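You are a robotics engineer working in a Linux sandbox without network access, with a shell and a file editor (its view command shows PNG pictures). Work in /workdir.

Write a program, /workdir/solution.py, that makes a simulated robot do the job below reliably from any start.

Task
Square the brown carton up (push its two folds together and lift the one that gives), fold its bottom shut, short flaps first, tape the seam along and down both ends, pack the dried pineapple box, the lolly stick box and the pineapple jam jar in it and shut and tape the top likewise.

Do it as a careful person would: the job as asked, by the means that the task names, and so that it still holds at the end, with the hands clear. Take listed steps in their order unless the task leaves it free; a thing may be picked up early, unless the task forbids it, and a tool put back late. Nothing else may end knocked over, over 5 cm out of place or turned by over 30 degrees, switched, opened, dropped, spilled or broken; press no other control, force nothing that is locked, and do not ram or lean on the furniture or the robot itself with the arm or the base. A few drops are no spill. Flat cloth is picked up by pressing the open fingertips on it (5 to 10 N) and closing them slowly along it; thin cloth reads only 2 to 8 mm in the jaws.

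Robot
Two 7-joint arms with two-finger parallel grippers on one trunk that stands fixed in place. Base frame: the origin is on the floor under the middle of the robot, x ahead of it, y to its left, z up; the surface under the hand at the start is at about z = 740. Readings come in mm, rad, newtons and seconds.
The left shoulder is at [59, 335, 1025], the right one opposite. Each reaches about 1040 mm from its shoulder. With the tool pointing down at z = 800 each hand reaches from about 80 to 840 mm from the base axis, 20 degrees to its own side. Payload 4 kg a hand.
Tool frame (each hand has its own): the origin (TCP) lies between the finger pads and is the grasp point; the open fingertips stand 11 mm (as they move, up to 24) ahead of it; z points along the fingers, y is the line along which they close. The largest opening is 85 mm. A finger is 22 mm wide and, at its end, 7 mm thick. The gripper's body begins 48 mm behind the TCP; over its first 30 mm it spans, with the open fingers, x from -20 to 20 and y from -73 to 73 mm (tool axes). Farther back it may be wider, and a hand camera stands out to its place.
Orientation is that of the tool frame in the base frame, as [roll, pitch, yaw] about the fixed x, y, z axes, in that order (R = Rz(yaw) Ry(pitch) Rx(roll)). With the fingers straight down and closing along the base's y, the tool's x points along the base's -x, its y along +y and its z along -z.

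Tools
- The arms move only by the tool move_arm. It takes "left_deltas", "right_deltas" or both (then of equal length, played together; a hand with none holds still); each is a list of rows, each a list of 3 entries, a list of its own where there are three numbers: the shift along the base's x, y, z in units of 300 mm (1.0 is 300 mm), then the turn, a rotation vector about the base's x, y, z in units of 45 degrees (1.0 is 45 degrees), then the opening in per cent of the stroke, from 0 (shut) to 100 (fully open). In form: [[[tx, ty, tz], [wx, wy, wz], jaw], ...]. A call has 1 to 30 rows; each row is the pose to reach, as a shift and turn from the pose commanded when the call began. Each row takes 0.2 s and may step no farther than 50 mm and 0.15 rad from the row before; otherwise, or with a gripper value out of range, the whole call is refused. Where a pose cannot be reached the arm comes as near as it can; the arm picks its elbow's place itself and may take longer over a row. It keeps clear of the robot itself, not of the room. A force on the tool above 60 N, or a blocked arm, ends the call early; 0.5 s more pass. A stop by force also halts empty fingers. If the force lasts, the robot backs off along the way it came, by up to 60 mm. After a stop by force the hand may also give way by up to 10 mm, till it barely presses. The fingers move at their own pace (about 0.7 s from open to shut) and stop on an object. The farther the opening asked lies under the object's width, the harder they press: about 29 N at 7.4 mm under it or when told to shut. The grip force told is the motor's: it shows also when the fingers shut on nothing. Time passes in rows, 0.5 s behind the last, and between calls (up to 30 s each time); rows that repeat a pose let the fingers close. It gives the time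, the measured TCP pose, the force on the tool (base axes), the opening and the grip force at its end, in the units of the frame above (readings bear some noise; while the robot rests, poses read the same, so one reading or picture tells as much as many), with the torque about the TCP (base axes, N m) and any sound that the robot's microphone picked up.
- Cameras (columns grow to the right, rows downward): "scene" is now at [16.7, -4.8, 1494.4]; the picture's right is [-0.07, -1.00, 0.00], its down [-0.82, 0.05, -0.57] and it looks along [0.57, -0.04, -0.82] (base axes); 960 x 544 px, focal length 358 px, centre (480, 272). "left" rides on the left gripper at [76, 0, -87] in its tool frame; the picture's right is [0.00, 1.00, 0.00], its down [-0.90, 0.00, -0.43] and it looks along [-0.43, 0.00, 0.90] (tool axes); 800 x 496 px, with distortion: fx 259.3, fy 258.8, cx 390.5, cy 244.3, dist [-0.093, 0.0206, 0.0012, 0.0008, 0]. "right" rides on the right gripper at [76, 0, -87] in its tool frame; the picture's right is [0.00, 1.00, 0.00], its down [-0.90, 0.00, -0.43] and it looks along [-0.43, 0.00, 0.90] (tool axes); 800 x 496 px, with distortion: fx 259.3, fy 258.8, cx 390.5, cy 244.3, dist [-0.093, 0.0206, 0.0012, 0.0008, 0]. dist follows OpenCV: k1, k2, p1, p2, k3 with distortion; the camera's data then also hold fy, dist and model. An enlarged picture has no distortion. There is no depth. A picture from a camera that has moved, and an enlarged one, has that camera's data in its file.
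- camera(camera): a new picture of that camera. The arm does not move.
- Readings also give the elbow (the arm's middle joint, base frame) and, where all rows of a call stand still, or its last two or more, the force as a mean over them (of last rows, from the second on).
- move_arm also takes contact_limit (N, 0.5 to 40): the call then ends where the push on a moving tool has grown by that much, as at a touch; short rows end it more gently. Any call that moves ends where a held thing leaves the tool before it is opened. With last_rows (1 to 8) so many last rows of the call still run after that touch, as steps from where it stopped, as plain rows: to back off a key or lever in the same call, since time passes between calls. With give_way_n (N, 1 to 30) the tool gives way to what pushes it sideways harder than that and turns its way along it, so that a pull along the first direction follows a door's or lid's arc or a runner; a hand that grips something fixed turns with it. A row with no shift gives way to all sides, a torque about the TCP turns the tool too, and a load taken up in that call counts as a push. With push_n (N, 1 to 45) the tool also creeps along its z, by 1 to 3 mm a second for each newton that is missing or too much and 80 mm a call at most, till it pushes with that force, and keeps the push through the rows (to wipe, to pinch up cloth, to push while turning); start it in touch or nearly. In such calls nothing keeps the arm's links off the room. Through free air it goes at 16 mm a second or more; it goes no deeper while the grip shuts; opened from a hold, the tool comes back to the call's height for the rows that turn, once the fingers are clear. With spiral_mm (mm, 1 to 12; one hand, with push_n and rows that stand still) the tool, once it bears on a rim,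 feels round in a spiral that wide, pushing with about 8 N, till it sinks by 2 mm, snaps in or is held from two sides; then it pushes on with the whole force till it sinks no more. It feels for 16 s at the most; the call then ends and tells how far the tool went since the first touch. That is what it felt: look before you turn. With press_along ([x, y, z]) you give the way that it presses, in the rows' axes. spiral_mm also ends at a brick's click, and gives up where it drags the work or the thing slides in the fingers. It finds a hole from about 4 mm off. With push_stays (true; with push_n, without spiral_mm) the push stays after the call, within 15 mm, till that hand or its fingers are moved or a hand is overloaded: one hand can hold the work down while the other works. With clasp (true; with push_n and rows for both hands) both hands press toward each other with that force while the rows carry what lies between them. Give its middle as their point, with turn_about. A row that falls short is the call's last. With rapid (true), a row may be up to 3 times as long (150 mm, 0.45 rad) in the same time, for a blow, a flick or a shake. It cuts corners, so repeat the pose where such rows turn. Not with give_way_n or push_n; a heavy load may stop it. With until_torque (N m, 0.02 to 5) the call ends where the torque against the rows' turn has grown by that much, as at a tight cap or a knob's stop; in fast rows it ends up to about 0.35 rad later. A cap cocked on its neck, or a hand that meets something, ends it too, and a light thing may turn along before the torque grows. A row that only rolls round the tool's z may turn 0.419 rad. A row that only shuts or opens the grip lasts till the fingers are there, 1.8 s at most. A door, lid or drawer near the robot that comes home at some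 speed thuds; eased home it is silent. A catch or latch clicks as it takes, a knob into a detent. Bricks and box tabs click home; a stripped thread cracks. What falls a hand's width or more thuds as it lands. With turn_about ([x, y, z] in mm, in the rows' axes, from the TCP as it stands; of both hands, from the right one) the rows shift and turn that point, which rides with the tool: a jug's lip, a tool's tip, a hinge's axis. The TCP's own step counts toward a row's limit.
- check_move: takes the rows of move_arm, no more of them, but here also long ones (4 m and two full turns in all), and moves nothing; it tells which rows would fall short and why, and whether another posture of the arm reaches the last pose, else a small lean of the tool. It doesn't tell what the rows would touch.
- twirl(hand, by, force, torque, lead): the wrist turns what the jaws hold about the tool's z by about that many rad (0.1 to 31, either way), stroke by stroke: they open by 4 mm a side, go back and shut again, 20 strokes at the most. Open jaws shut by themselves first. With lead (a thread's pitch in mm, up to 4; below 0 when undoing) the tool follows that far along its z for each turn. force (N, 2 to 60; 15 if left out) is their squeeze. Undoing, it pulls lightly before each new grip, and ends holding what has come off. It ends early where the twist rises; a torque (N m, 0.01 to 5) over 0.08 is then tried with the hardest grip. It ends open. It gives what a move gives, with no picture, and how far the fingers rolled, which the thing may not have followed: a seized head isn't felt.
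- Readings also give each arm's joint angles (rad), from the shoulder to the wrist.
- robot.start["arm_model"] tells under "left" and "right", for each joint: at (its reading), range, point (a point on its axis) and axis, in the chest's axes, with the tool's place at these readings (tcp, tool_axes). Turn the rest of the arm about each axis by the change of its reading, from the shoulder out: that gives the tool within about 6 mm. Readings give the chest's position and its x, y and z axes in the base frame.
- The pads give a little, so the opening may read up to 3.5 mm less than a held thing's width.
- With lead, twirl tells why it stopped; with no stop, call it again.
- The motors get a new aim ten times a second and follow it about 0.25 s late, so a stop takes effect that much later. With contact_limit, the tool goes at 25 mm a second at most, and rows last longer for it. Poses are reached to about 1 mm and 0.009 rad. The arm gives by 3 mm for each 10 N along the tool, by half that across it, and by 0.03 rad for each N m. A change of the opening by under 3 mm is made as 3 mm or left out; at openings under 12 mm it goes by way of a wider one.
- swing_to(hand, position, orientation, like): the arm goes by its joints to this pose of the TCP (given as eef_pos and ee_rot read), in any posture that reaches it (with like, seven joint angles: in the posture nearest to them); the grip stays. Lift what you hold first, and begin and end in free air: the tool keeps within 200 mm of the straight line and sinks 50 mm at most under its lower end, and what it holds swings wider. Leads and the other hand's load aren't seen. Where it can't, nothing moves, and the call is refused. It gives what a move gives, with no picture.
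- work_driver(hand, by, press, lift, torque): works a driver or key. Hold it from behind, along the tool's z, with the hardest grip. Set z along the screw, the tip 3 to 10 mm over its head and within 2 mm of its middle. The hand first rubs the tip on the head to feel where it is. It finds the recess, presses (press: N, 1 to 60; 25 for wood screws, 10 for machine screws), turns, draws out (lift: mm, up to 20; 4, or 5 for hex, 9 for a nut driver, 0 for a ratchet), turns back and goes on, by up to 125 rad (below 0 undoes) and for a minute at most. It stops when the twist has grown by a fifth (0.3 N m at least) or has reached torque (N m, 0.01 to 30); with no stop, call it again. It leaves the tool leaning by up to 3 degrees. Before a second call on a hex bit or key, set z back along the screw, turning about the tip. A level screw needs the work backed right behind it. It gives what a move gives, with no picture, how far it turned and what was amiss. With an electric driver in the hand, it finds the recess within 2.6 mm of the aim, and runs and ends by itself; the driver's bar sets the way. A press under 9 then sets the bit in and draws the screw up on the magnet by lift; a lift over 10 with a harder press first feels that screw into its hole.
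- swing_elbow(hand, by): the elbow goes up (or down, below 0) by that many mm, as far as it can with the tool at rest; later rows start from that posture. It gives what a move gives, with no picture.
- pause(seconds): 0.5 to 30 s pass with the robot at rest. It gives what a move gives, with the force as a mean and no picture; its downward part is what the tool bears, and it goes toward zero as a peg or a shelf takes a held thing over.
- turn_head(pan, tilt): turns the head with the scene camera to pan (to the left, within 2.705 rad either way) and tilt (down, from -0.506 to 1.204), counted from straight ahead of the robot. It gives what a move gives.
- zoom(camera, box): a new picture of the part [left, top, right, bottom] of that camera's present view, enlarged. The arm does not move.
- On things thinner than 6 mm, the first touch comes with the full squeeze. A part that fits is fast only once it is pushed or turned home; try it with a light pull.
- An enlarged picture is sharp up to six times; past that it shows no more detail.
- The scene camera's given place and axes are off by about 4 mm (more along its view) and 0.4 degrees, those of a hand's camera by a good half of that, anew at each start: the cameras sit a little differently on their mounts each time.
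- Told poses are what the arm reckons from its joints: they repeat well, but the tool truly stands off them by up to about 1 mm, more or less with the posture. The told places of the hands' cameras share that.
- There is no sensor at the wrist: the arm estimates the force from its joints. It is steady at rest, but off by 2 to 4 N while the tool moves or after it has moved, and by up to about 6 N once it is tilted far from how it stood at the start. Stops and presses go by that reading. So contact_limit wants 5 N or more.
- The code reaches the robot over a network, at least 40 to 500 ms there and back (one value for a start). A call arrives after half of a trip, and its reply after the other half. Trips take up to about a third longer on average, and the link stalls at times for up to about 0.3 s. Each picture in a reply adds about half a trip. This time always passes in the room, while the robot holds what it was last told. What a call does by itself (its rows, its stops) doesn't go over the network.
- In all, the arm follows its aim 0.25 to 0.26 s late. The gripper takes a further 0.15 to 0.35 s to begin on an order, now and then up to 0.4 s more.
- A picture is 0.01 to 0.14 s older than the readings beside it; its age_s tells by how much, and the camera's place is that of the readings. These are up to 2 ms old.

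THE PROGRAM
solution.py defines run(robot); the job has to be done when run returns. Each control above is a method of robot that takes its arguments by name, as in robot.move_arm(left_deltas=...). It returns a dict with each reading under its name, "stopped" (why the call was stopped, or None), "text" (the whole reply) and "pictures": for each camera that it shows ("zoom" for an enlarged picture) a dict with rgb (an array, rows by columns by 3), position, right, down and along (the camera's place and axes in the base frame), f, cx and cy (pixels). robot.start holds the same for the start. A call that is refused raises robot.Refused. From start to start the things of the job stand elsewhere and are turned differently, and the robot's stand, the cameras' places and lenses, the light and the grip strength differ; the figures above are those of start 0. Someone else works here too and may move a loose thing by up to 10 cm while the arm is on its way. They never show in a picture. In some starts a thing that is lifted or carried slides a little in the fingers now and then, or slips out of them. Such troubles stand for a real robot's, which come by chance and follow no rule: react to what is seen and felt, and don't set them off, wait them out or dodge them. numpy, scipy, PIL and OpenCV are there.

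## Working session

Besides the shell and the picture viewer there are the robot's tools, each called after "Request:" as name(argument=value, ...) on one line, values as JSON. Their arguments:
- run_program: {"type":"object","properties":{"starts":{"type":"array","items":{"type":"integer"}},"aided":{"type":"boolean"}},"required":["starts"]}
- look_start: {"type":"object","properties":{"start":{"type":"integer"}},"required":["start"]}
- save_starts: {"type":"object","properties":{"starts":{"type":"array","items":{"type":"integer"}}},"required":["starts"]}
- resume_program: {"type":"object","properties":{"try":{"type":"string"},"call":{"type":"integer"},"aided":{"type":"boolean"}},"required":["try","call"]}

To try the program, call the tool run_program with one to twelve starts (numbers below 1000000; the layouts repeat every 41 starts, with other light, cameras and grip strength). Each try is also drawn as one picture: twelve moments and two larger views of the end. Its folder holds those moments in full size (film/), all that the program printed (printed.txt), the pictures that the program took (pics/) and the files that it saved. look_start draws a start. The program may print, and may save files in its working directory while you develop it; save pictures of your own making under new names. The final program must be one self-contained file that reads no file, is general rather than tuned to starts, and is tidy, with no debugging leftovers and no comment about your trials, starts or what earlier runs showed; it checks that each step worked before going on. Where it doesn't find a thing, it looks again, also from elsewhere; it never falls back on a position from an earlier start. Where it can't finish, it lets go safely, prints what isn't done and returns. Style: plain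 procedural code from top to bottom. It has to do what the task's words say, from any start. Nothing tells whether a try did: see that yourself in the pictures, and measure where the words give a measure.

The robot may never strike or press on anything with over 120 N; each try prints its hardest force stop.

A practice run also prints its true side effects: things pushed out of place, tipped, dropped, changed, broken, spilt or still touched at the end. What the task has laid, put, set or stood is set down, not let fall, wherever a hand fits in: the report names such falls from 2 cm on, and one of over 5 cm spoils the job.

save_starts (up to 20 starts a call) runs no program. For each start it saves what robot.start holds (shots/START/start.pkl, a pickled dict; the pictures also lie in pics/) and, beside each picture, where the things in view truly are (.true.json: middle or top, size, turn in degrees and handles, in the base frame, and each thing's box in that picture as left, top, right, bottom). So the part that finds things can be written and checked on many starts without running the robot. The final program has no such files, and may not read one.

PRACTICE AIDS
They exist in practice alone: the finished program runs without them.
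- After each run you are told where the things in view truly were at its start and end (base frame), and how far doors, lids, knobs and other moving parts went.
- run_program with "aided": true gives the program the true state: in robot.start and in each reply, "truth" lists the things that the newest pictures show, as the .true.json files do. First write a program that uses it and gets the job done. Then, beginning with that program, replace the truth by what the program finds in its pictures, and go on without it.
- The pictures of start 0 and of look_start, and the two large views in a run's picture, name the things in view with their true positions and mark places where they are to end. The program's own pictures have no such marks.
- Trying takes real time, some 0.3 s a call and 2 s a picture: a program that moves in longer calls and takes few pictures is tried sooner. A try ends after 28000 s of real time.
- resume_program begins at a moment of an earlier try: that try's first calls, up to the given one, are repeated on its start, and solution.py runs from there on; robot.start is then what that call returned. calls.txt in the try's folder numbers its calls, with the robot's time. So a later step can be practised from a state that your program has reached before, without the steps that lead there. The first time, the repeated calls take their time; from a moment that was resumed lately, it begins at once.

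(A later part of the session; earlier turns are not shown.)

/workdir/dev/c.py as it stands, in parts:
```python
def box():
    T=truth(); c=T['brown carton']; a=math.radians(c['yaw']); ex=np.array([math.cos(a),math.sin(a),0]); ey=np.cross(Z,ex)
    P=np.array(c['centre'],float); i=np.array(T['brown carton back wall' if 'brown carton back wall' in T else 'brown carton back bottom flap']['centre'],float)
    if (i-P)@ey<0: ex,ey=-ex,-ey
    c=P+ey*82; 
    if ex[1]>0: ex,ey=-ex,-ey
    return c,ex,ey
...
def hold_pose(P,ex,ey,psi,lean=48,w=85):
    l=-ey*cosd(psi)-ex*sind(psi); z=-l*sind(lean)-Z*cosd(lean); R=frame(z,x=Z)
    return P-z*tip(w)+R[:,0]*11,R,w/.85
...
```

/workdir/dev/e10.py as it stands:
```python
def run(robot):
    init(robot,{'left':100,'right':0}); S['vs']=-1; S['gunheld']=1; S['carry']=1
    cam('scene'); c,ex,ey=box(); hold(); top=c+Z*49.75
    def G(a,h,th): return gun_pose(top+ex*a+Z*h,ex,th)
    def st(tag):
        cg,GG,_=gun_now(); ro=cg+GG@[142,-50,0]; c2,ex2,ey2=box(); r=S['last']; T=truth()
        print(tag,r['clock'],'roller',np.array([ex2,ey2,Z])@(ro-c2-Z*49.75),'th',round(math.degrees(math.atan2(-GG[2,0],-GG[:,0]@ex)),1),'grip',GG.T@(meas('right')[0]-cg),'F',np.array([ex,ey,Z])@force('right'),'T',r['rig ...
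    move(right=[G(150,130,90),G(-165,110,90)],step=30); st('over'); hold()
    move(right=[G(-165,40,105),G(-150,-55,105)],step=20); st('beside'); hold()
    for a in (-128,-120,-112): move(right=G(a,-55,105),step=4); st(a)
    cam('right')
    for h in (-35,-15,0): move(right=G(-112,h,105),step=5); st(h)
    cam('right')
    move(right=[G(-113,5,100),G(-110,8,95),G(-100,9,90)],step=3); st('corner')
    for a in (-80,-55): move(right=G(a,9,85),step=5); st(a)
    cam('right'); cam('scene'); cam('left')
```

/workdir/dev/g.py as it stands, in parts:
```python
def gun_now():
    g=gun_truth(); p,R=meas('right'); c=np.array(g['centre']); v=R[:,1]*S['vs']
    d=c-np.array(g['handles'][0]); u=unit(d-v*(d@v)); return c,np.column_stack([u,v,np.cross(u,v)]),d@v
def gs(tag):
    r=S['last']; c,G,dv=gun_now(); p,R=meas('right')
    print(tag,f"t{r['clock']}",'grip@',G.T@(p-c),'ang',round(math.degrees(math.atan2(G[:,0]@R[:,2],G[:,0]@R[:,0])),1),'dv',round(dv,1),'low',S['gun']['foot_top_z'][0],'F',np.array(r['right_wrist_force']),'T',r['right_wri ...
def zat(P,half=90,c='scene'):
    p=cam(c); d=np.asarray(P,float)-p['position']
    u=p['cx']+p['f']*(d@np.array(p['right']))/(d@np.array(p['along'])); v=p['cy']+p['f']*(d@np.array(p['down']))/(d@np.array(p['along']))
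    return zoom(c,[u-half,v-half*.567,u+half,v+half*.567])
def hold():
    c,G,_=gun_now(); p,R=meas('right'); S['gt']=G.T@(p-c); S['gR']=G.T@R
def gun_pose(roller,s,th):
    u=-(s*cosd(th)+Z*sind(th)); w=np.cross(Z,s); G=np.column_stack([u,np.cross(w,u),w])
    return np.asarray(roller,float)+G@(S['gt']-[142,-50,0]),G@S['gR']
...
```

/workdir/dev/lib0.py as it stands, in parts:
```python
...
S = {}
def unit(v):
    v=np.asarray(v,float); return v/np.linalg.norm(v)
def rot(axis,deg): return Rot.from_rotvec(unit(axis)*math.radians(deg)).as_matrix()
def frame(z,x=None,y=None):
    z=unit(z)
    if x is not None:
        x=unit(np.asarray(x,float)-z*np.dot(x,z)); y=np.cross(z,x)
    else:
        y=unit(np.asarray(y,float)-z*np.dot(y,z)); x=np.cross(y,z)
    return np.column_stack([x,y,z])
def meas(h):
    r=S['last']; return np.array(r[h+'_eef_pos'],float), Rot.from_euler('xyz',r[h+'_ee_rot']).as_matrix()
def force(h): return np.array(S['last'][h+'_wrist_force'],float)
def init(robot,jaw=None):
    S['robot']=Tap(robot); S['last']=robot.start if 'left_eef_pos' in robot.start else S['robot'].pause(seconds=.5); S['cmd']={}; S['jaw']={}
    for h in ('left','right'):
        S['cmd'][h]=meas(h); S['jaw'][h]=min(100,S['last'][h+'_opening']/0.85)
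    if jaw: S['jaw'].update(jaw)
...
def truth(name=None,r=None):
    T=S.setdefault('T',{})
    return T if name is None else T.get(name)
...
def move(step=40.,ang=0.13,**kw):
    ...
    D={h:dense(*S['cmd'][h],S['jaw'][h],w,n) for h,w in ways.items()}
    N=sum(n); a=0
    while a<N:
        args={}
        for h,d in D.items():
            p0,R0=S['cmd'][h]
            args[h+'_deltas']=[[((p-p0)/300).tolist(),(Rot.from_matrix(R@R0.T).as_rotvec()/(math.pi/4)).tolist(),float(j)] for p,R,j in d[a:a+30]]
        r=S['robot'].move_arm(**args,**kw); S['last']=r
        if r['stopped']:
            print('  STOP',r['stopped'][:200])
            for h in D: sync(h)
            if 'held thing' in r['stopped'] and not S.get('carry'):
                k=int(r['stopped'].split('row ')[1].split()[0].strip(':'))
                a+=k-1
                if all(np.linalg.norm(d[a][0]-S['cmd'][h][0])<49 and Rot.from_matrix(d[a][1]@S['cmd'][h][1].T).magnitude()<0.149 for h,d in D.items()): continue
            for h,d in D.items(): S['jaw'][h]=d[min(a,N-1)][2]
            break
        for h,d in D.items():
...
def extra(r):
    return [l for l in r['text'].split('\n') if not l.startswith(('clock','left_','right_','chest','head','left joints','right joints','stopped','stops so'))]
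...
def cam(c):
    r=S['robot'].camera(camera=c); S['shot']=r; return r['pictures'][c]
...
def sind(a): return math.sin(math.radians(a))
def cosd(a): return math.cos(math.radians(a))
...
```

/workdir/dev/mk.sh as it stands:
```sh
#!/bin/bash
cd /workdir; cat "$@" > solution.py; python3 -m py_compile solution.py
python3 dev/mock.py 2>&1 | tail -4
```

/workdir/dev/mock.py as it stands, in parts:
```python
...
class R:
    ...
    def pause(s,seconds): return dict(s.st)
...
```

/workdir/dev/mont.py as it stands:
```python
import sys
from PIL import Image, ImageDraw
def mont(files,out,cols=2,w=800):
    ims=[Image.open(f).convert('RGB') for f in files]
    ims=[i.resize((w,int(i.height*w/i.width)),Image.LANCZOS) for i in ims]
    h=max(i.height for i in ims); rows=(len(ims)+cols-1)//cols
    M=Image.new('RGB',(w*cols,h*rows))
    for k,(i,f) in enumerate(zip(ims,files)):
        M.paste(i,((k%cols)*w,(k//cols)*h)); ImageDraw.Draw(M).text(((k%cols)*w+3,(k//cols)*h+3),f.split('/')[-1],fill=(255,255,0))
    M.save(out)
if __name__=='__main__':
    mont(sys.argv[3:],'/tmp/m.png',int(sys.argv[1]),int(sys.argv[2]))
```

```bash
cd /workdir && cat > dev/k2.py <<'E'
LIM=np.array([3.054,2.199,3.054,2.531,3.054,2.042,3.054])
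SH={'left':np.array([60,335,1024.7]),'right':np.array([60,-335,1024.7])}
SGN={'left':np.array([-1,1,1,1,1,1,1]),'right':np.array([1,1,-1,1,-1,1,-1])}
def postures(h,p,R,sw=np.radians(np.arange(-100,101,5)),flip=1):
    "joint angles for each swivel of the elbow (0 = highest, + = to the robot's left)"
    W=p-R[:,2]*309.5-SH[h]; d=np.linalg.norm(W); a=W/d; L1,L2=420.8,314.3
    cs_=np.clip((L1*L1+d*d-L2*L2)/(2*L1*d),-1,1); n1=unit(Z-a*a[2]); n2=np.cross(n1,a)
    U=a*cs_+math.sqrt(1-cs_**2)*(np.cos(sw)[:,None]*n1+np.sin(sw)[:,None]*n2); E=U*L1
    F=W-E; F/=np.linalg.norm(F,axis=1)[:,None]
    Y=np.cross(np.cos(sw)[:,None]*n1+np.sin(sw)[:,None]*n2,a)
    a1=np.arctan2(U[:,1],U[:,0]); a2=np.arccos(U[:,2]); y1=np.stack([-np.sin(a1),np.cos(a1),0*a1],1)
    dot=lambda A,B:(A*B).sum(-1)
    a3=np.arctan2(dot(np.cross(y1,Y),U),dot(y1,Y)); a4=np.arccos(np.clip(dot(U,F),-1,1))
    z=R[:,2]; Y2=np.cross(F,z)*flip; Y2/=np.linalg.norm(Y2,axis=1)[:,None]
    a5=np.arctan2(dot(np.cross(Y,Y2),F),dot(Y,Y2)); a6=flip*np.arccos(np.clip(F@z,-1,1)); a7=np.arctan2(np.cross(Y2,-R[:,1])@z,Y2@-R[:,1])
    q=np.stack([a1,a2,a3,a4,a5,a6,a7],1)*SGN[h]
    return q,np.minimum((LIM-abs(q)).min(1),(728-d)/100),E+SH[h],d
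def feas(h,p,R,flip=1):
    sw=np.arange(-100,101,5); q,m,E,d=postures(h,p,R,flip=flip); k=m.argmax(); ok=sw[m>0.03]
    return f"d{d:.0f} m{m[k]:.2f} sw{(ok.min(),ok.max()) if len(ok) else None} q@{sw[k]} {np.round(q[k],1).tolist()}".replace('np.int64','')
E
cat > /tmp/t.py <<'E'
exec(open('dev/lib0.py').read()); exec(open('dev/k2.py').read()); exec(open('dev/g.py').read())
import sys; sys.path.insert(0,'dev'); import kin
for h,q in (('left',[0.988, 0.62, -0.14, 1.775, 1.922, 0.257, -2.042]),('right',[-0.389, 0.349, 0.211, 1.421, -0.073, 1.382, 0.6])):
    p,R=kin.fk(h,q); Q,m,E,d=postures(h,p,R); k=abs(Q-q).sum(1).argmin(); print(k*5-100,Q[k].round(2).tolist())
S['gt']=np.array([-127.5,-16,9]); a=math.radians(83); S['gR']=np.array([[math.cos(a),0,math.sin(a)],[0,-1,0],[math.sin(a),0,-math.cos(a)]])
top=np.array([430.4,-202,918.75]); ex=np.array([cosd(-97),sind(-97),0])
for a,h,th in [(300,0,70),(200,100,60),(150,110,55),(0,110,55),(0,110,45),(-100,100,55),(-165,60,70),(-165,0,90),(-150,-55,105),(-126,-55,120),(-126,-55,140),(-126,-55,160),(-126,10,105),(-126,10,130),(-100,12,90),(0,12,90),(100,12,80),(126,0,45),(126,-55,45),(126,-55,20),(126,-55,0)]:
    print(a,h,th,feas('right',*gun_pose(top+ex*a+Z*h,ex,th)))
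E
python3 /tmp/t.py
```

```text
5 [0.99, 0.62, -0.15, 1.76, 1.88, 0.26, -2.01]
5 [-0.38, 0.35, 0.21, 1.42, -0.07, 1.38, 0.59]
300 0 70 d665 m-0.03 swNone q@-25 [-1.1, 0.5, -0.7, 0.9, 0.0, 2.1, 0.3]
200 100 60 d706 m-0.29 swNone q@-45 [-1.0, 0.6, -1.0, 0.6, -0.0, 2.3, -0.0]
150 110 55 d693 m-0.21 swNone q@-55 [-1.1, 0.6, -1.3, 0.7, -0.0, 2.2, -0.2]
0 110 55 d648 m0.11 sw((-95), (-25)) q@-60 [-1.1, 0.6, -1.6, 1.0, 0.0, 1.9, -0.5]
0 110 45 d625 m0.20 sw((-100), (-20)) q@-70 [-1.3, 0.7, -1.7, 1.1, -0.0, 1.8, -0.4]
-100 100 55 d629 m0.29 sw((-100), (10)) q@-55 [-1.0, 0.5, -1.6, 1.1, 0.0, 1.7, -0.6]
-165 60 70 d669 m0.21 sw((-85), (25)) q@-30 [-0.2, 0.4, -0.9, 0.9, 0.0, 1.8, -0.8]
-165 0 90 d722 m-0.11 swNone q@-5 [0.6, 0.7, -0.1, 0.4, -0.0, 2.1, -0.8]
-150 -55 105 d754 m-0.35 swNone q@-100 [0.8, 1.0, -1.7, 0.0, 1.8, 2.4, -0.9]
-126 -55 120 d805 m-0.77 swNone q@-100 [0.9, 1.2, -1.7, 0.0, 2.0, 2.5, -0.9]
-126 -55 140 d883 m-1.55 swNone q@-100 [1.0, 1.4, -1.7, 0.0, 2.2, 2.6, -0.9]
-126 -55 160 d945 m-2.17 swNone q@-100 [1.0, 1.6, -1.7, 0.0, 2.4, 2.7, -0.8]
-126 10 105 d774 m-0.46 swNone q@-100 [0.8, 0.9, -1.7, 0.0, 1.9, 2.5, -0.8]
-126 10 130 d868 m-1.40 swNone q@-100 [0.9, 1.2, -1.7, 0.0, 2.2, 2.6, -0.8]
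-100 12 90 d699 m-0.02 swNone q@-5 [0.5, 0.5, -0.1, 0.6, -0.0, 2.1, -0.7]
0 12 90 d660 m0.08 sw((-35), (25)) q@-5 [0.3, 0.4, -0.2, 0.9, -0.0, 2.0, -0.6]
100 12 80 d624 m0.15 sw((-65), (30)) q@-20 [-0.7, 0.3, -0.9, 1.1, 0.0, 1.9, -0.3]
126 0 45 d613 m0.18 sw((-100), (-5)) q@-55 [-1.4, 0.8, -1.3, 1.2, -0.0, 1.9, 0.0]
126 -55 45 d585 m0.30 sw((-100), (15)) q@-50 [-1.4, 0.8, -1.2, 1.3, -0.0, 1.7, 0.1]
126 -55 20 d627 m0.14 sw((-100), (-20)) q@-65 [-1.4, 1.3, -1.2, 1.1, 0.0, 1.9, 0.3]
126 -55 0 d671 m-0.05 swNone q@-70 [-1.4, 1.6, -1.2, 0.8, -0.0, 2.1, 0.4]
```

```bash
cd /workdir && cat > /tmp/t.py <<'E'
exec(open('dev/lib0.py').read()); exec(open('dev/k2.py').read()); exec(open('dev/g.py').read())
top=np.array([430.4,-202,918.75]); ex=np.array([cosd(-97),sind(-97),0])
for b in (115,135):
  S['gt']=np.array([-127.5,-16,-8]); a=math.radians(b); S['gR']=np.array([[math.cos(a),0,math.sin(a)],[0,-1,0],[math.sin(a),0,-math.cos(a)]]); print(b)
  for a,h,th in [(380,-70,90),(300,50,90),(200,100,80),(0,110,80),(-165,60,90),(-150,-55,105),(-126,-55,120),(-126,-55,140),(-126,10,130),(-100,12,90),(100,12,80),(126,0,45),(126,-55,20),(126,-55,0)]:
    p,R=gun_pose(top+ex*a+Z*h,ex,th); print(a,h,th,feas('right',p,R),(p-R[:,2]*310).round())
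E
python3 /tmp/t.py
```

```text
115
380 -70 90 d462 m0.72 sw((-100), (85)) q@25 [0.9, 0.3, 2.1, 1.8, -0.6, 1.3, 1.1] [ 250. -528. 1399.]
300 50 90 d545 m0.61 sw((-100), (75)) q@-30 [-2.4, 0.3, -2.4, 1.5, 0.2, 1.4, -0.0] [ 260. -449. 1519.]
200 100 80 d588 m0.47 sw((-100), (55)) q@-25 [-2.5, 0.2, -2.4, 1.3, 0.0, 1.6, -0.0] [ 260. -445. 1567.]
0 110 80 d602 m0.49 sw((-75), (85)) q@15 [2.5, 0.2, 2.4, 1.2, -0.1, 1.6, -0.3] [ 285. -247. 1577.]
-165 60 90 d664 m0.40 sw((-55), (100)) q@25 [1.4, 0.4, 0.8, 0.9, 0.0, 1.6, -0.8] [ 317.   12. 1529.]
-150 -55 105 d654 m0.47 sw((-50), (100)) q@35 [1.4, 0.7, 0.9, 1.0, -0.0, 1.6, -0.8] [ 332.  138. 1387.]
-126 -55 120 d710 m0.15 sw((-10), (95)) q@45 [1.3, 1.0, 0.9, 0.5, -0.0, 1.9, -0.7] [ 345.  242. 1323.]
-126 -55 140 d794 m-0.66 swNone q@-100 [1.2, 1.4, -1.7, 0.0, 2.7, 2.3, -0.6] [ 362.  380. 1192.]
-126 10 130 d777 m-0.49 swNone q@-100 [1.1, 1.2, -1.7, 0.0, 2.6, 2.3, -0.6] [ 354.  317. 1329.]
-100 12 90 d592 m0.64 sw((-65), (100)) q@25 [1.7, 0.3, 1.2, 1.3, -0.0, 1.4, -0.7] [ 309.  -52. 1481.]
100 12 80 d501 m0.65 sw((-100), (85)) q@-45 [-1.8, 0.5, -2.4, 1.7, 0.5, 1.4, -0.8] [ 273. -346. 1479.]
126 0 45 d488 m0.81 sw((-100), (30)) q@-65 [-2.0, 0.8, -1.8, 1.7, -0.0, 1.2, 0.0] [ 233. -673. 1332.]
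126 -55 20 d505 m0.78 sw((-100), (20)) q@-70 [-1.9, 1.3, -1.4, 1.7, -0.0, 1.3, 0.3] [ 215. -812. 1084.]
126 -55 0 d557 m0.60 sw((-100), (10)) q@-70 [-1.8, 1.6, -1.2, 1.4, -0.1, 1.4, 0.4] [ 210. -856.  898.]
135
380 -70 90 d376 m0.43 sw((-100), (70)) q@-100 [-2.0, 1.0, -2.5, 2.1, 1.1, 1.2, -0.6] [ 163. -518. 1337.]
300 50 90 d459 m0.44 sw((-100), (75)) q@-65 [-2.3, 0.6, -2.6, 1.8, 0.6, 1.2, -0.4] [ 172. -438. 1457.]
200 100 80 d502 m0.39 sw((-100), (65)) q@-70 [-2.2, 0.6, -2.7, 1.7, 0.6, 1.3, -0.6] [ 174. -424. 1506.]
0 110 80 d522 m0.51 sw((-70), (100)) q@60 [2.3, 0.5, 2.5, 1.6, -0.5, 1.2, 0.0] [ 199. -225. 1516.]
-165 60 90 d594 m0.83 sw((-55), (100)) q@45 [2.0, 0.5, 1.5, 1.3, 0.0, 1.2, -0.8] [ 229.   23. 1467.]
-150 -55 105 d586 m0.88 sw((-50), (100)) q@50 [1.8, 0.8, 1.3, 1.3, 0.0, 1.2, -0.8] [ 243.  133. 1327.]
-126 -55 120 d639 m0.65 sw((-40), (100)) q@55 [1.7, 1.0, 1.2, 1.0, 0.0, 1.4, -0.7] [ 254.  223. 1270.]
-126 -55 140 d721 m0.07 sw((-10), (100)) q@0 [1.3, 1.2, -0.0, 0.4, 1.0, 2.0, -0.8] [ 269.  344. 1152.]
-126 10 130 d703 m0.25 sw((-20), (100)) q@30 [1.4, 1.0, 0.6, 0.6, 0.5, 1.8, -0.8] [ 262.  288. 1281.]
-100 12 90 d518 m0.93 sw((-60), (100)) q@65 [2.1, 0.7, 2.0, 1.6, -0.4, 1.1, -0.4] [ 221.  -41. 1419.]
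100 12 80 d413 m0.37 sw((-100), (100)) q@-70 [-1.5, 0.7, -2.7, 2.0, 1.0, 1.5, -1.4] [ 186. -325. 1418.]
126 0 45 d397 m0.50 sw((-100), (35)) q@-100 [-2.1, 1.2, -2.2, 2.0, 0.5, 0.9, -0.6] [ 150. -618. 1288.]
126 -55 20 d417 m0.56 sw((-100), (30)) q@-100 [-2.1, 1.6, -1.8, 2.0, 0.5, 0.9, -0.2] [ 135. -744. 1063.]
126 -55 0 d472 m0.76 sw((-100), (20)) q@-55 [-2.0, 1.4, -0.9, 1.8, -0.5, 1.1, 0.8] [ 130. -784.  898.]
```

```bash
cd /workdir && python3 - <<'E'
s=open('dev/lib0.py').read()
s=s.replace("        if r['stopped']:\n            print('  STOP',r['stopped'][:200])","        if 'out of reach' in r['text']: print(extra(r),[r[h+'_joint angles'] for h in D]); raise Done\n        if r['stopped']:\n            print('  STOP',r['stopped'][:200])")
s+='''class Done(Exception): pass
def run(robot):
    try: main(robot)
    except Done: cam('scene')
'''
open('dev/lib0.py','w').write(s)
s=open('dev/e10.py').read().replace('def run','def main')
s=s.replace("    move(right=[G(150,130,90),G(-165,110,90)],step=30); st('over'); hold()\n    move(right=[G(-165,40,105),G(-150,-55,105)],step=20); st('beside'); hold()",
"""    p,R=S['cmd']['right']; move(right=(p,rot(R[:,1],-36)@R),ang=.06); S['last']=S['robot'].pause(seconds=2); gs('tilt'); hold()
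    move(right=[G(280,60,85),G(170,105,80),G(-60,105,80),G(-165,60,90)],step=30); st('over'); gs('');  hold()
    move(right=G(-150,-55,100),step=20); st('beside'); hold()""").replace(",105)",",100)").replace("G(-113,5,100)","G(-113,5,98)")
open('dev/e10.py','w').write(s)
E
cat > /tmp/t.py <<'E'
exec(open('dev/lib0.py').read())
R=frame(-Z,x=[1,0,0]); print(R[:,1], (rot(R[:,1],-36)@R)[:,2])
E
python3 /tmp/t.py; dev/mk.sh dev/lib0.py dev/c.py dev/g.py dev/e10.py
```

```text
[ 0. -1.  0.] [-0.6  0.  -0.8]
mock ok
```

```bash
cd /workdir && sed -i 's/rot(R\[:,1\],-36)/rot(R[:,1],36)/' dev/e10.py && dev/mk.sh dev/lib0.py dev/c.py dev/g.py dev/e10.py
```

```text
mock ok
```

Request:
resume_program(try="029_start38", call=92, aided=true)

```text
start 38: the program ran to its end; ended at 215 s after 5 calls; force stops 0; side effects: order carton back bottom is still touched; order carton front bottom is still touched; order gun is still touched; picture: runs/032_start38/film.png
truly, at the start (base frame, mm): brown carton middle [451.0, -170.0, 742.0], turned -90.0 degrees; dried pineapple box middle [455.0, 149.0, 764.0], turned 103.0 degrees; brown carton inside top [408.0, -170.0, 823.0], turned -90.0 degrees; lolly stick box middle [538.0, 168.0, 759.0], turned 103.0 degrees; pineapple jam jar middle [377.0, 132.0, 774.0], turned 103.0 degrees; teal goods tray middle [460.0, 150.0, 745.0], turned 103.0 degrees; brown carton back wall middle [451.0, -330.0, 751.0], turned to 178.0 degrees (shut 90.0, open 0.0); brown carton back top flap middle [539.0, -330.0, 751.0], turned to 0.0 degrees (shut 90.0, open 0.0); brown carton back bottom flap middle [362.0, -330.0, 751.0], turned to 0.0 degrees (shut 90.0, open 0.0); brown carton left wall middle [451.0,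 -140.0, 748.0], turned to 2.0 degrees (shut 90.0, open 0.0); brown carton front top flap middle [539.0, -170.0, 742.0], turned to 0.0 degrees (shut 90.0, open 0.0); brown carton left top flap middle [535.0, -140.0, 748.0], turned to 0.0 degrees (shut 90.0, open 0.0); brown carton front bottom flap middle [362.0, -170.0, 742.0], turned to 0.0 degrees (shut 90.0, open 0.0); brown carton left bottom flap middle [366.0, -140.0, 748.0], turned to 0.0 degrees (shut 90.0, open 0.0); carton leaflet middle [810.0, -250.0, 873.0], turned -90.0 degrees; red tape gun middle [460.0, -590.0, 769.0], turned 10.0 degrees
truly, at the end (base frame, mm): brown carton middle [349.0, -193.0, 869.0], turned -97.0 degrees; dried pineapple box middle [455.0, 149.0, 764.0], turned 103.0 degrees; brown carton inside top [430.0, -203.0, 911.0], turned -97.0 degrees; lolly stick box middle [538.0, 168.0, 759.0], turned 103.0 degrees; pineapple jam jar middle [377.0, 132.0, 774.0], turned 103.0 degrees; brown carton right bottom flap middle [422.0, -277.0, 913.0], turned to 89.8 degrees (shut 90.0, open 0.0); brown carton back bottom flap middle [470.0, -214.0, 917.0], turned to 90.1 degrees (shut 90.0, open 0.0); brown carton front bottom flap middle [389.0, -198.0, 917.0], turned to 90.1 degrees (shut 90.0, open 0.0); brown carton right wall middle [416.0, -317.0, 869.0], turned to 87.6 degrees (shut 90.0, open 0.0); brown carton back wall middle [510.0, -219.0, 869.0], turned to 92.4 degrees (shut 90.0, open 0.0); brown carton left bottom flap middle [437.0, -135.0, 913.0], turned to 89.8 degrees (shut 90.0, open 0.0); red tape gun middle [454.0, -118.0, 1144.0], turned -89.0 degrees; brown carton left wall middle [444.0, -95.0, 869.0], turned to 87.6 degrees (shut 90.0, open 0.0); brown carton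 front top flap middle [350.0, -193.0, 780.0], turned to 1.0 degrees (shut 90.0, open 0.0); brown carton left top flap middle [444.0, -95.0, 784.0], turned to -0.0 degrees (shut 90.0, open 0.0); carton leaflet middle [810.0, -250.0, 873.0], turned -90.0 degrees
truly, parts that move: brown carton back wall turns from 90 (shut) to 0 (open) degrees: 178 at the start, 92.4 to 178 on the way, 92.4 at the end; brown carton back top flap turns from 90 (shut) to 0 (open) degrees: 0 at the start, 0 to 0.8 on the way, 0.6 at the end; brown carton back bottom flap turns from 90 (shut) to 0 (open) degrees: 0 at the start, 0 to 90.1 on the way, 90.1 at the end; brown carton left wall turns from 90 (shut) to 0 (open) degrees: 2 at the start, 2 to 87.6 on the way, 87.6 at the end; brown carton front top flap turns from 90 (shut) to 0 (open) degrees: 0 at the start, 0 to 1 on the way, 1 at the end; brown carton left top flap turns from 90 (shut) to 0 (open) degrees: 0 at the start, 0 to 0 on the way, -0 at the end; brown carton front bottom flap turns from 90 (shut) to 0 (open) degrees: 0 at the start, 0 to 90.1 on the way, 90.1 at the end; brown carton left bottom flap turns from 90 (shut) to 0 (open) degrees: 0 at the start, 0 to 89.8 on the way, 89.8 at the end
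tilt t209.0 grip@ [-128.2  -15.8    4.6] ang 95.0 dv 16.0 low 855.0 F [ 2.4  1.4 -3.2] T [-0.23, 0.54, -0.17] o 22.1 20.6 
['right hand out of reach, approached as far as the arm can: row 24 (row 24: joint 6 at its end (1 is at the shoulder); short by 6.0 mm and 0.017 rad)'] [[0.7, 0.511, 0.079, 0.475, 0.019, 2.082, -0.747]]
```

```bash
cd /workdir; sed -i 's/rot(R\[:,1\],36)/rot(R[:,1],56)/' dev/e10.py && dev/mk.sh dev/lib0.py dev/c.py dev/g.py dev/e10.py
```

```text
mock ok
```

Request:
resume_program(try="029_start38", call=92, aided=true)

```text
start 38: the program ran to its end; ended at 229 s after 8 calls; force stops 0; side effects: order carton back bottom is still touched; order carton front bottom is still touched; picture: runs/033_start38/film.png
truly, at the start (base frame, mm): brown carton middle [451.0, -170.0, 742.0], turned -90.0 degrees; dried pineapple box middle [455.0, 149.0, 764.0], turned 103.0 degrees; brown carton inside top [408.0, -170.0, 823.0], turned -90.0 degrees; lolly stick box middle [538.0, 168.0, 759.0], turned 103.0 degrees; pineapple jam jar middle [377.0, 132.0, 774.0], turned 103.0 degrees; teal goods tray middle [460.0, 150.0, 745.0], turned 103.0 degrees; brown carton back wall middle [451.0, -330.0, 751.0], turned to 178.0 degrees (shut 90.0, open 0.0); brown carton back top flap middle [539.0, -330.0, 751.0], turned to 0.0 degrees (shut 90.0, open 0.0); brown carton back bottom flap middle [362.0, -330.0, 751.0], turned to 0.0 degrees (shut 90.0, open 0.0); brown carton left wall middle [451.0, -140.0, 748.0], turned to 2.0 degrees (shut 90.0, open 0.0); brown carton front top flap middle [539.0, -170.0, 742.0], turned to 0.0 degrees (shut 90.0, open 0.0); brown carton left top flap middle [535.0, -140.0, 748.0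], turned to 0.0 degrees (shut 90.0, open 0.0); brown carton front bottom flap middle [362.0, -170.0, 742.0], turned to 0.0 degrees (shut 90.0, open 0.0); brown carton left bottom flap middle [366.0, -140.0, 748.0], turned to 0.0 degrees (shut 90.0, open 0.0); carton leaflet middle [810.0, -250.0, 873.0], turned -90.0 degrees; red tape gun middle [460.0, -590.0, 769.0], turned 10.0 degrees
truly, at the end (base frame, mm): brown carton middle [349.0, -195.0, 869.0], turned -98.0 degrees; dried pineapple box middle [453.0, 177.0, 764.0], turned 107.0 degrees; brown carton inside top [430.0, -207.0, 911.0], turned -98.0 degrees; lolly stick box middle [538.0, 177.0, 759.0], turned 103.0 degrees; pineapple jam jar middle [377.0, 141.0, 774.0], turned 104.0 degrees; brown carton right bottom flap middle [420.0, -280.0, 914.0], turned to 89.6 degrees (shut 90.0, open 0.0); brown carton back bottom flap middle [469.0, -219.0, 921.0], turned to 84.9 degrees (shut 90.0, open 0.0); brown carton front bottom flap middle [389.0, -201.0, 921.0], turned to 85.2 degrees (shut 90.0, open 0.0); brown carton right wall middle [413.0, -320.0, 869.0], turned to 87.6 degrees (shut 90.0, open 0.0); brown carton back wall middle [510.0, -225.0, 869.0], turned to 92.4 degrees (shut 90.0, open 0.0); brown carton left bottom flap middle [438.0, -139.0, 914.0], turned to 89.6 degrees (shut 90.0, open 0.0); brown carton left wall middle [445.0, -99.0, 869.0], turned to 87.6 degrees (shut 90.0, open 0.0); brown carton back top flap middle [509.0, -225.0, 780.0], turned to 0.7 degrees (shut 90.0, open 0.0); brown carton front top flap middle [349.0, -195.0, 780.0], turned to 0.9 degrees (shut 90.0, open 0.0); brown carton left top flap middle [445.0, -99.0, 784.0], turned to -0.0 degrees (shut 90.0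, open 0.0); red tape gun middle [494.0, 3.0, 827.0], turned 2.0 degrees
truly, parts that move: brown carton back wall turns from 90 (shut) to 0 (open) degrees: 178 at the start, 92.4 to 178 on the way, 92.4 at the end; brown carton back top flap turns from 90 (shut) to 0 (open) degrees: 0 at the start, 0 to 0.8 on the way, 0.7 at the end; brown carton back bottom flap turns from 90 (shut) to 0 (open) degrees: 0 at the start, 0 to 90.3 on the way, 84.9 at the end; brown carton left wall turns from 90 (shut) to 0 (open) degrees: 2 at the start, 2 to 87.6 on the way, 87.6 at the end; brown carton front top flap turns from 90 (shut) to 0 (open) degrees: 0 at the start, 0 to 1.2 on the way, 0.9 at the end; brown carton left top flap turns from 90 (shut) to 0 (open) degrees: 0 at the start, 0 to 0 on the way, -0 at the end; brown carton front bottom flap turns from 90 (shut) to 0 (open) degrees: 0 at the start, 0 to 90.3 on the way, 85.2 at the end; brown carton left bottom flap turns from 90 (shut) to 0 (open) degrees: 0 at the start, 0 to 90 on the way, 89.6 at the end
tilt t210.3 grip@ [-127.1  -16.8   -1.8] ang 113.8 dv 16.8 low 863.0 F [ 2.8 -0.4 -4.1] T [-0.1, 0.55, -0.07] o 22.1 20.8 
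over 216.0 roller [-57.9  38.   81.2] th 91.1 grip [-112.5   84.9    1.4] F [3.3 0.2 0.5] T [-0.6, 0.32, -0.08] o 50.4 box [0. 0. 0.]  []
 t216.0 grip@ [-112.5   84.9    1.4] ang 104.1 dv -58.5 low 989.0 F [-0.2 -3.3  0.5] T [-0.6, 0.32, -0.08] o 50.4 20.9 
  STOP stopped in row 6 (right hand): the held thing left the tool; the commanded pose is now the measured one
(stale gun)
beside 218.5 roller [-52.9  36.4  85.3] th 95.3 grip [-42.4 152.   -8.4] F [-0.2  1.   0.2] T [0.14, 0.21, 0.06] o 0.0 box [-1.2 -4.4  0. ]  []
(stale gun)
['right hand out of reach, approached as far as the arm can: row 12 (row 12: the arm would meet the other arm; short by 3.0 mm and 0.0 rad)'] [[0.843, 0.941, -0.593, 0.546, 0.712, 1.82, -1.203]]
```

```bash
cd /workdir && ls runs/033_start38/film/ | tr '\n' ' '; python3 dev/mont.py 2 640 $(ls runs/033_start38/film/* | tail -4)
```

```text
00_203s.png 01_203s.png 02_203s.png 03_203s.png 04_216s.png 05_216s.png 06_229s.png 07_229s.png 08_229s.png 09_229s.png 10_229s.png 11_229s.png 
```

View /tmp/m.png

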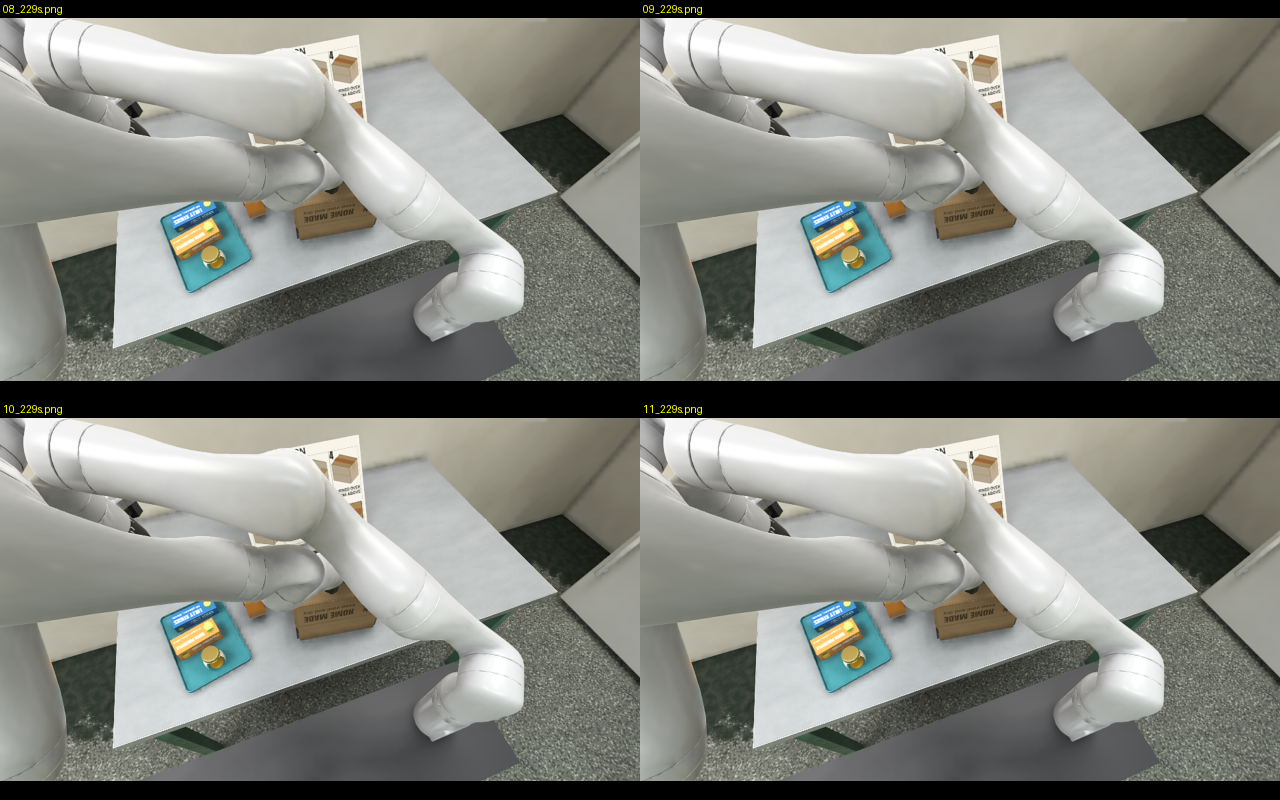

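```bash
cd /workdir; cat > dev/e11.py <<'E'
def st(tag):
    c,ex,ey=S['box']; cg,GG,_=gun_now(); ro=cg+GG@[142,-50,0]; c2,ex2,ey2=box(); r=S['last']; T=truth()
    print(tag,r['clock'],'roller',np.array([ex2,ey2,Z])@(ro-c2-Z*49.75),'th',round(math.degrees(math.atan2(-GG[2,0],-GG[:,0]@ex)),1),'grip',GG.T@(meas('right')[0]-cg),'F',np.array([ex,ey,Z])@force('right'),'o',r['right_opening'],'box',c2-c,str(extra(r) or '')[:150],[n for n in T if 'tape' in n and 'gun' not in n] or '')
def main(robot):
    init(robot,{'left':100,'right':0}); S['vs']=-1; S['gunheld']=1; S['carry']=1
    cam('scene'); c,ex,ey=box(); top=c+Z*49.75
    p,R=S['cmd']['right']; move(right=(p,rot(R[:,1],52)@R),ang=.06); gs('tilt'); hold()
    H=top+ex*45; H2=top-ex*70
    move(left=[hold_pose(H+Z*70,ex,ey,42),hold_pose(H2+Z*70,ex,ey,42),hold_pose(H2+Z*20,ex,ey,42)],step=20); move(left=hold_pose(H2-Z*8,ex,ey,42),step=8)
    S['box']=c,ex,ey=box(); top=c+Z*49.75
    def G(a,h,th): return gun_pose(top+ex*a+Z*h,ex,th)
    move(right=[G(280,50,85),G(45,40,80)],step=30); st('over'); hold()
    move(right=G(45,13,80),step=6); st('touch'); cam('left')
    for a,h in ((45,10),(60,10),(60,8),(75,8),(75,5),(90,5)):
        move(right=G(a,h,80),step=4); st((a,h))
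    cam('left'); cam('right'); cam('scene')
E
dev/mk.sh dev/lib0.py dev/c.py dev/g.py dev/e11.py
```

```text
mock ok
```

Request:
resume_program(try="029_start38", call=92, aided=true)

```text
start 38: the program ran to its end; ended at 225 s after 16 calls; force stops 0; side effects: order carton front bottom is still touched; order gun is still touched; picture: runs/034_start38/film.png
truly, at the start (base frame, mm): brown carton middle [451.0, -170.0, 742.0], turned -90.0 degrees; dried pineapple box middle [455.0, 149.0, 764.0], turned 103.0 degrees; brown carton inside top [408.0, -170.0, 823.0], turned -90.0 degrees; lolly stick box middle [538.0, 168.0, 759.0], turned 103.0 degrees; pineapple jam jar middle [377.0, 132.0, 774.0], turned 103.0 degrees; teal goods tray middle [460.0, 150.0, 745.0], turned 103.0 degrees; brown carton back wall middle [451.0, -330.0, 751.0], turned to 178.0 degrees (shut 90.0, open 0.0); brown carton back top flap middle [539.0, -330.0, 751.0], turned to 0.0 degrees (shut 90.0, open 0.0); brown carton back bottom flap middle [362.0, -330.0, 751.0], turned to 0.0 degrees (shut 90.0, open 0.0); brown carton left wall middle [451.0, -140.0, 748.0], turned to 2.0 degrees (shut 90.0, open 0.0); brown carton front top flap middle [539.0, -170.0, 742.0], turned to 0.0 degrees (shut 90.0, open 0.0); brown carton left top flap middle [535.0, -140.0, 748.0], turned to 0.0 degrees (shut 90.0, open 0.0); brown carton front bottom flap middle [362.0, -170.0, 742.0], turned to 0.0 degrees (shut 90.0, open 0.0); brown carton left bottom flap middle [366.0, -140.0, 748.0], turned to 0.0 degrees (shut 90.0, open 0.0); carton leaflet middle [810.0, -250.0, 873.0], turned -90.0 degrees; red tape gun middle [460.0, -590.0, 769.0], turned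 10.0 degrees
truly, at the end (base frame, mm): brown carton middle [347.0, -194.0, 869.0], turned -98.0 degrees; dried pineapple box middle [455.0, 149.0, 764.0], turned 103.0 degrees; brown carton inside top [428.0, -205.0, 911.0], turned -98.0 degrees; lolly stick box middle [538.0, 168.0, 759.0], turned 103.0 degrees; pineapple jam jar middle [377.0, 132.0, 774.0], turned 103.0 degrees; brown carton left bottom flap middle [436.0, -138.0, 913.0], turned to 90.0 degrees (shut 90.0, open 0.0); brown carton left wall middle [443.0, -98.0, 869.0], turned to 87.6 degrees (shut 90.0, open 0.0); brown carton front bottom flap middle [388.0, -200.0, 917.0], turned to 90.3 degrees (shut 90.0, open 0.0); brown carton back bottom flap middle [468.0, -217.0, 917.0], turned to 90.3 degrees (shut 90.0, open 0.0); brown carton back wall middle [508.0, -223.0, 869.0], turned to 92.4 degrees (shut 90.0, open 0.0); brown carton right bottom flap middle [420.0, -279.0, 913.0], turned to 90.0 degrees (shut 90.0, open 0.0); brown carton left top flap middle [443.0, -98.0, 784.0], turned to -0.0 degrees (shut 90.0, open 0.0); red tape gun middle [421.0, -264.0, 1079.0], turned 82.0 degrees; brown carton front top flap middle [348.0, -194.0, 780.0], turned to 0.5 degrees (shut 90.0, open 0.0); brown carton right wall middle [413.0, -319.0, 869.0], turned to 87.6 degrees (shut 90.0, open 0.0); brown carton right top flap middle [412.0, -319.0, 784.0], turned to -0.0 degrees (shut 90.0, open 0.0)
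truly, parts that move: brown carton back wall turns from 90 (shut) to 0 (open) degrees: 178 at the start, 92.4 to 178 on the way, 92.4 at the end; brown carton back top flap turns from 90 (shut) to 0 (open) degrees: 0 at the start, 0 to 1.8 on the way, 1.3 at the end; brown carton back bottom flap turns from 90 (shut) to 0 (open) degrees: 0 at the start, 0 to 90.3 on the way, 90.3 at the end; brown carton left wall turns from 90 (shut) to 0 (open) degrees: 2 at the start, 2 to 87.6 on the way, 87.6 at the end; brown carton front top flap turns from 90 (shut) to 0 (open) degrees: 0 at the start, -0.1 to 0.9 on the way, 0.5 at the end; brown carton left top flap turns from 90 (shut) to 0 (open) degrees: 0 at the start, 0 to 0 on the way, -0 at the end; brown carton front bottom flap turns from 90 (shut) to 0 (open) degrees: 0 at the start, 0 to 90.3 on the way, 90.3 at the end; brown carton left bottom flap turns from 90 (shut) to 0 (open) degrees: 0 at the start, 0 to 90 on the way, 90 at the end
tilt t207.3 grip@ [-128.1  -16.2   -0.2] ang 108.2 dv 16.4 low 865.0 F [ 1.3  0.4 -3.9] T [-0.18, 0.51, -0.15] o 22.1 20.9 
over 215.8 roller [ 44.5 -13.4  40.9] th 80.1 grip [-126.8  -15.9   -0.6] F [ 1.1  0.1 -4.3] o 22.1 box [0. 0. 0.]  
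touch 217.5 roller [43.9 -2.5 12.6] th 79.8 grip [-127.8  -16.1   -0.5] F [-0.8  0.4 -2.1] o 22.1 box [0. 0. 0.]  
(45, 10) 218.5 roller [43.8  0.2 11.6] th 79.8 grip [-126.8  -16.3   -0.2] F [-0.8  1.5  0.8] o 22.1 box [0. 0. 0.] ['heard: rip'] 
(60, 10) 219.9 roller [58.1 -0.4 10.7] th 79.9 grip [-127.9  -16.6   -1.5] F [-2.9  1.1 -0.4] o 22.1 box [-1.  0.  0.] ['heard: rip'] 
(60, 8) 220.7 roller [58.8  1.5 10.6] th 79.8 grip [-127.8  -15.7   -0.3] F [-2.7  1.   3.4] o 22.1 box [-1.  0.  0.]  
(75, 8) 222.2 roller [70.9  2.2 11.5] th 79.4 grip [-127.1  -16.    -0.6] F [-3.3 -0.2  4.4] o 22.1 box [-1.  0.  0.]  
(75, 5) 223.0 roller [70.9  2.  11.5] th 79.4 grip [-127.1  -16.5   -0.9] F [-2.9  0.4  9.9] o 22.1 box [-1.  0.  0.]  
(90, 5) 224.4 roller [79.4  0.7 11.2] th 78.8 grip [-127.1  -19.    -1.1] F [-2.3  1.8  9.6] o 22.1 box [-1.  0.  0.] ['heard: rip']
```

```bash
cd /workdir; tail -4 runs/034_start38/calls.txt; python3 dev/mont.py 2 760 $(ls runs/034_start38/pics/*.png | tail -4)
```

```text
105 224.4 s move_arm
106 224.5 s camera
107 224.7 s camera
108 224.9 s camera
```

View /tmp/m.png

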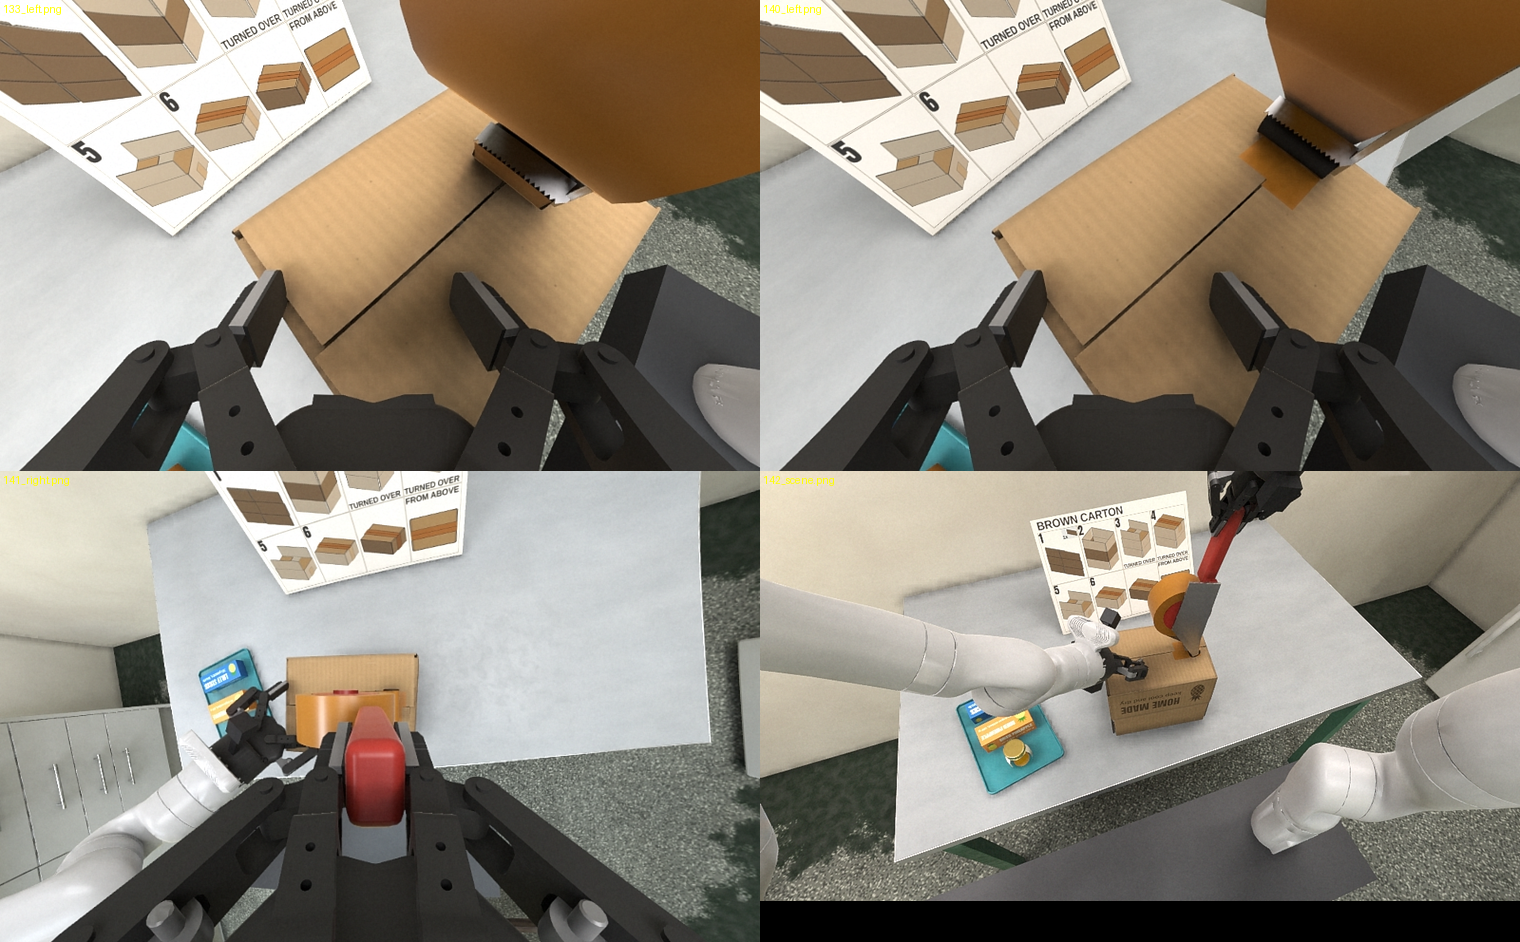

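```bash
cd /workdir; python3 - <<'E'
s=open('/workdir/dev/e11.py').read()
open('/workdir/dev/st.py','w').write(s[:s.index('def main')])
E
cat > dev/e12.py <<'E'
def main(robot):
    init(robot,{'left':100,'right':0}); S['vs']=-1; S['gunheld']=1; S['carry']=1
    cam('scene'); S['box']=c,ex,ey=box(); top=c+Z*49.75; hold(); S['gt'][1]=-16
    def G(a,h,th): return gun_pose(top+ex*a+Z*h,ex,th)
    for a,h,th in ((90,10,78),(100,10,65),(110,9,50),(118,7,45),(122,2,42),(122,-8,42),(120,-25,42),(120,-40,42),(120,-58,42)):
        move(right=G(a,h,th),step=5,ang=.04); st((a,h,th))
    zat(top+ex*113-Z*30,70); cam('right')
    for th in (50,57,64,70):
        move(right=G(120,-58,th),step=5,ang=.03); st(th)
    move(right=G(140,-58,70),step=5,ang=.03); st('off')
    move(right=G(180,-58,70),step=5,ang=.03); st('off'); zat(top+ex*113-Z*30,70); cam('right')
E
dev/mk.sh dev/lib0.py dev/c.py dev/g.py dev/st.py dev/e12.py
```

```text
mock ok
```

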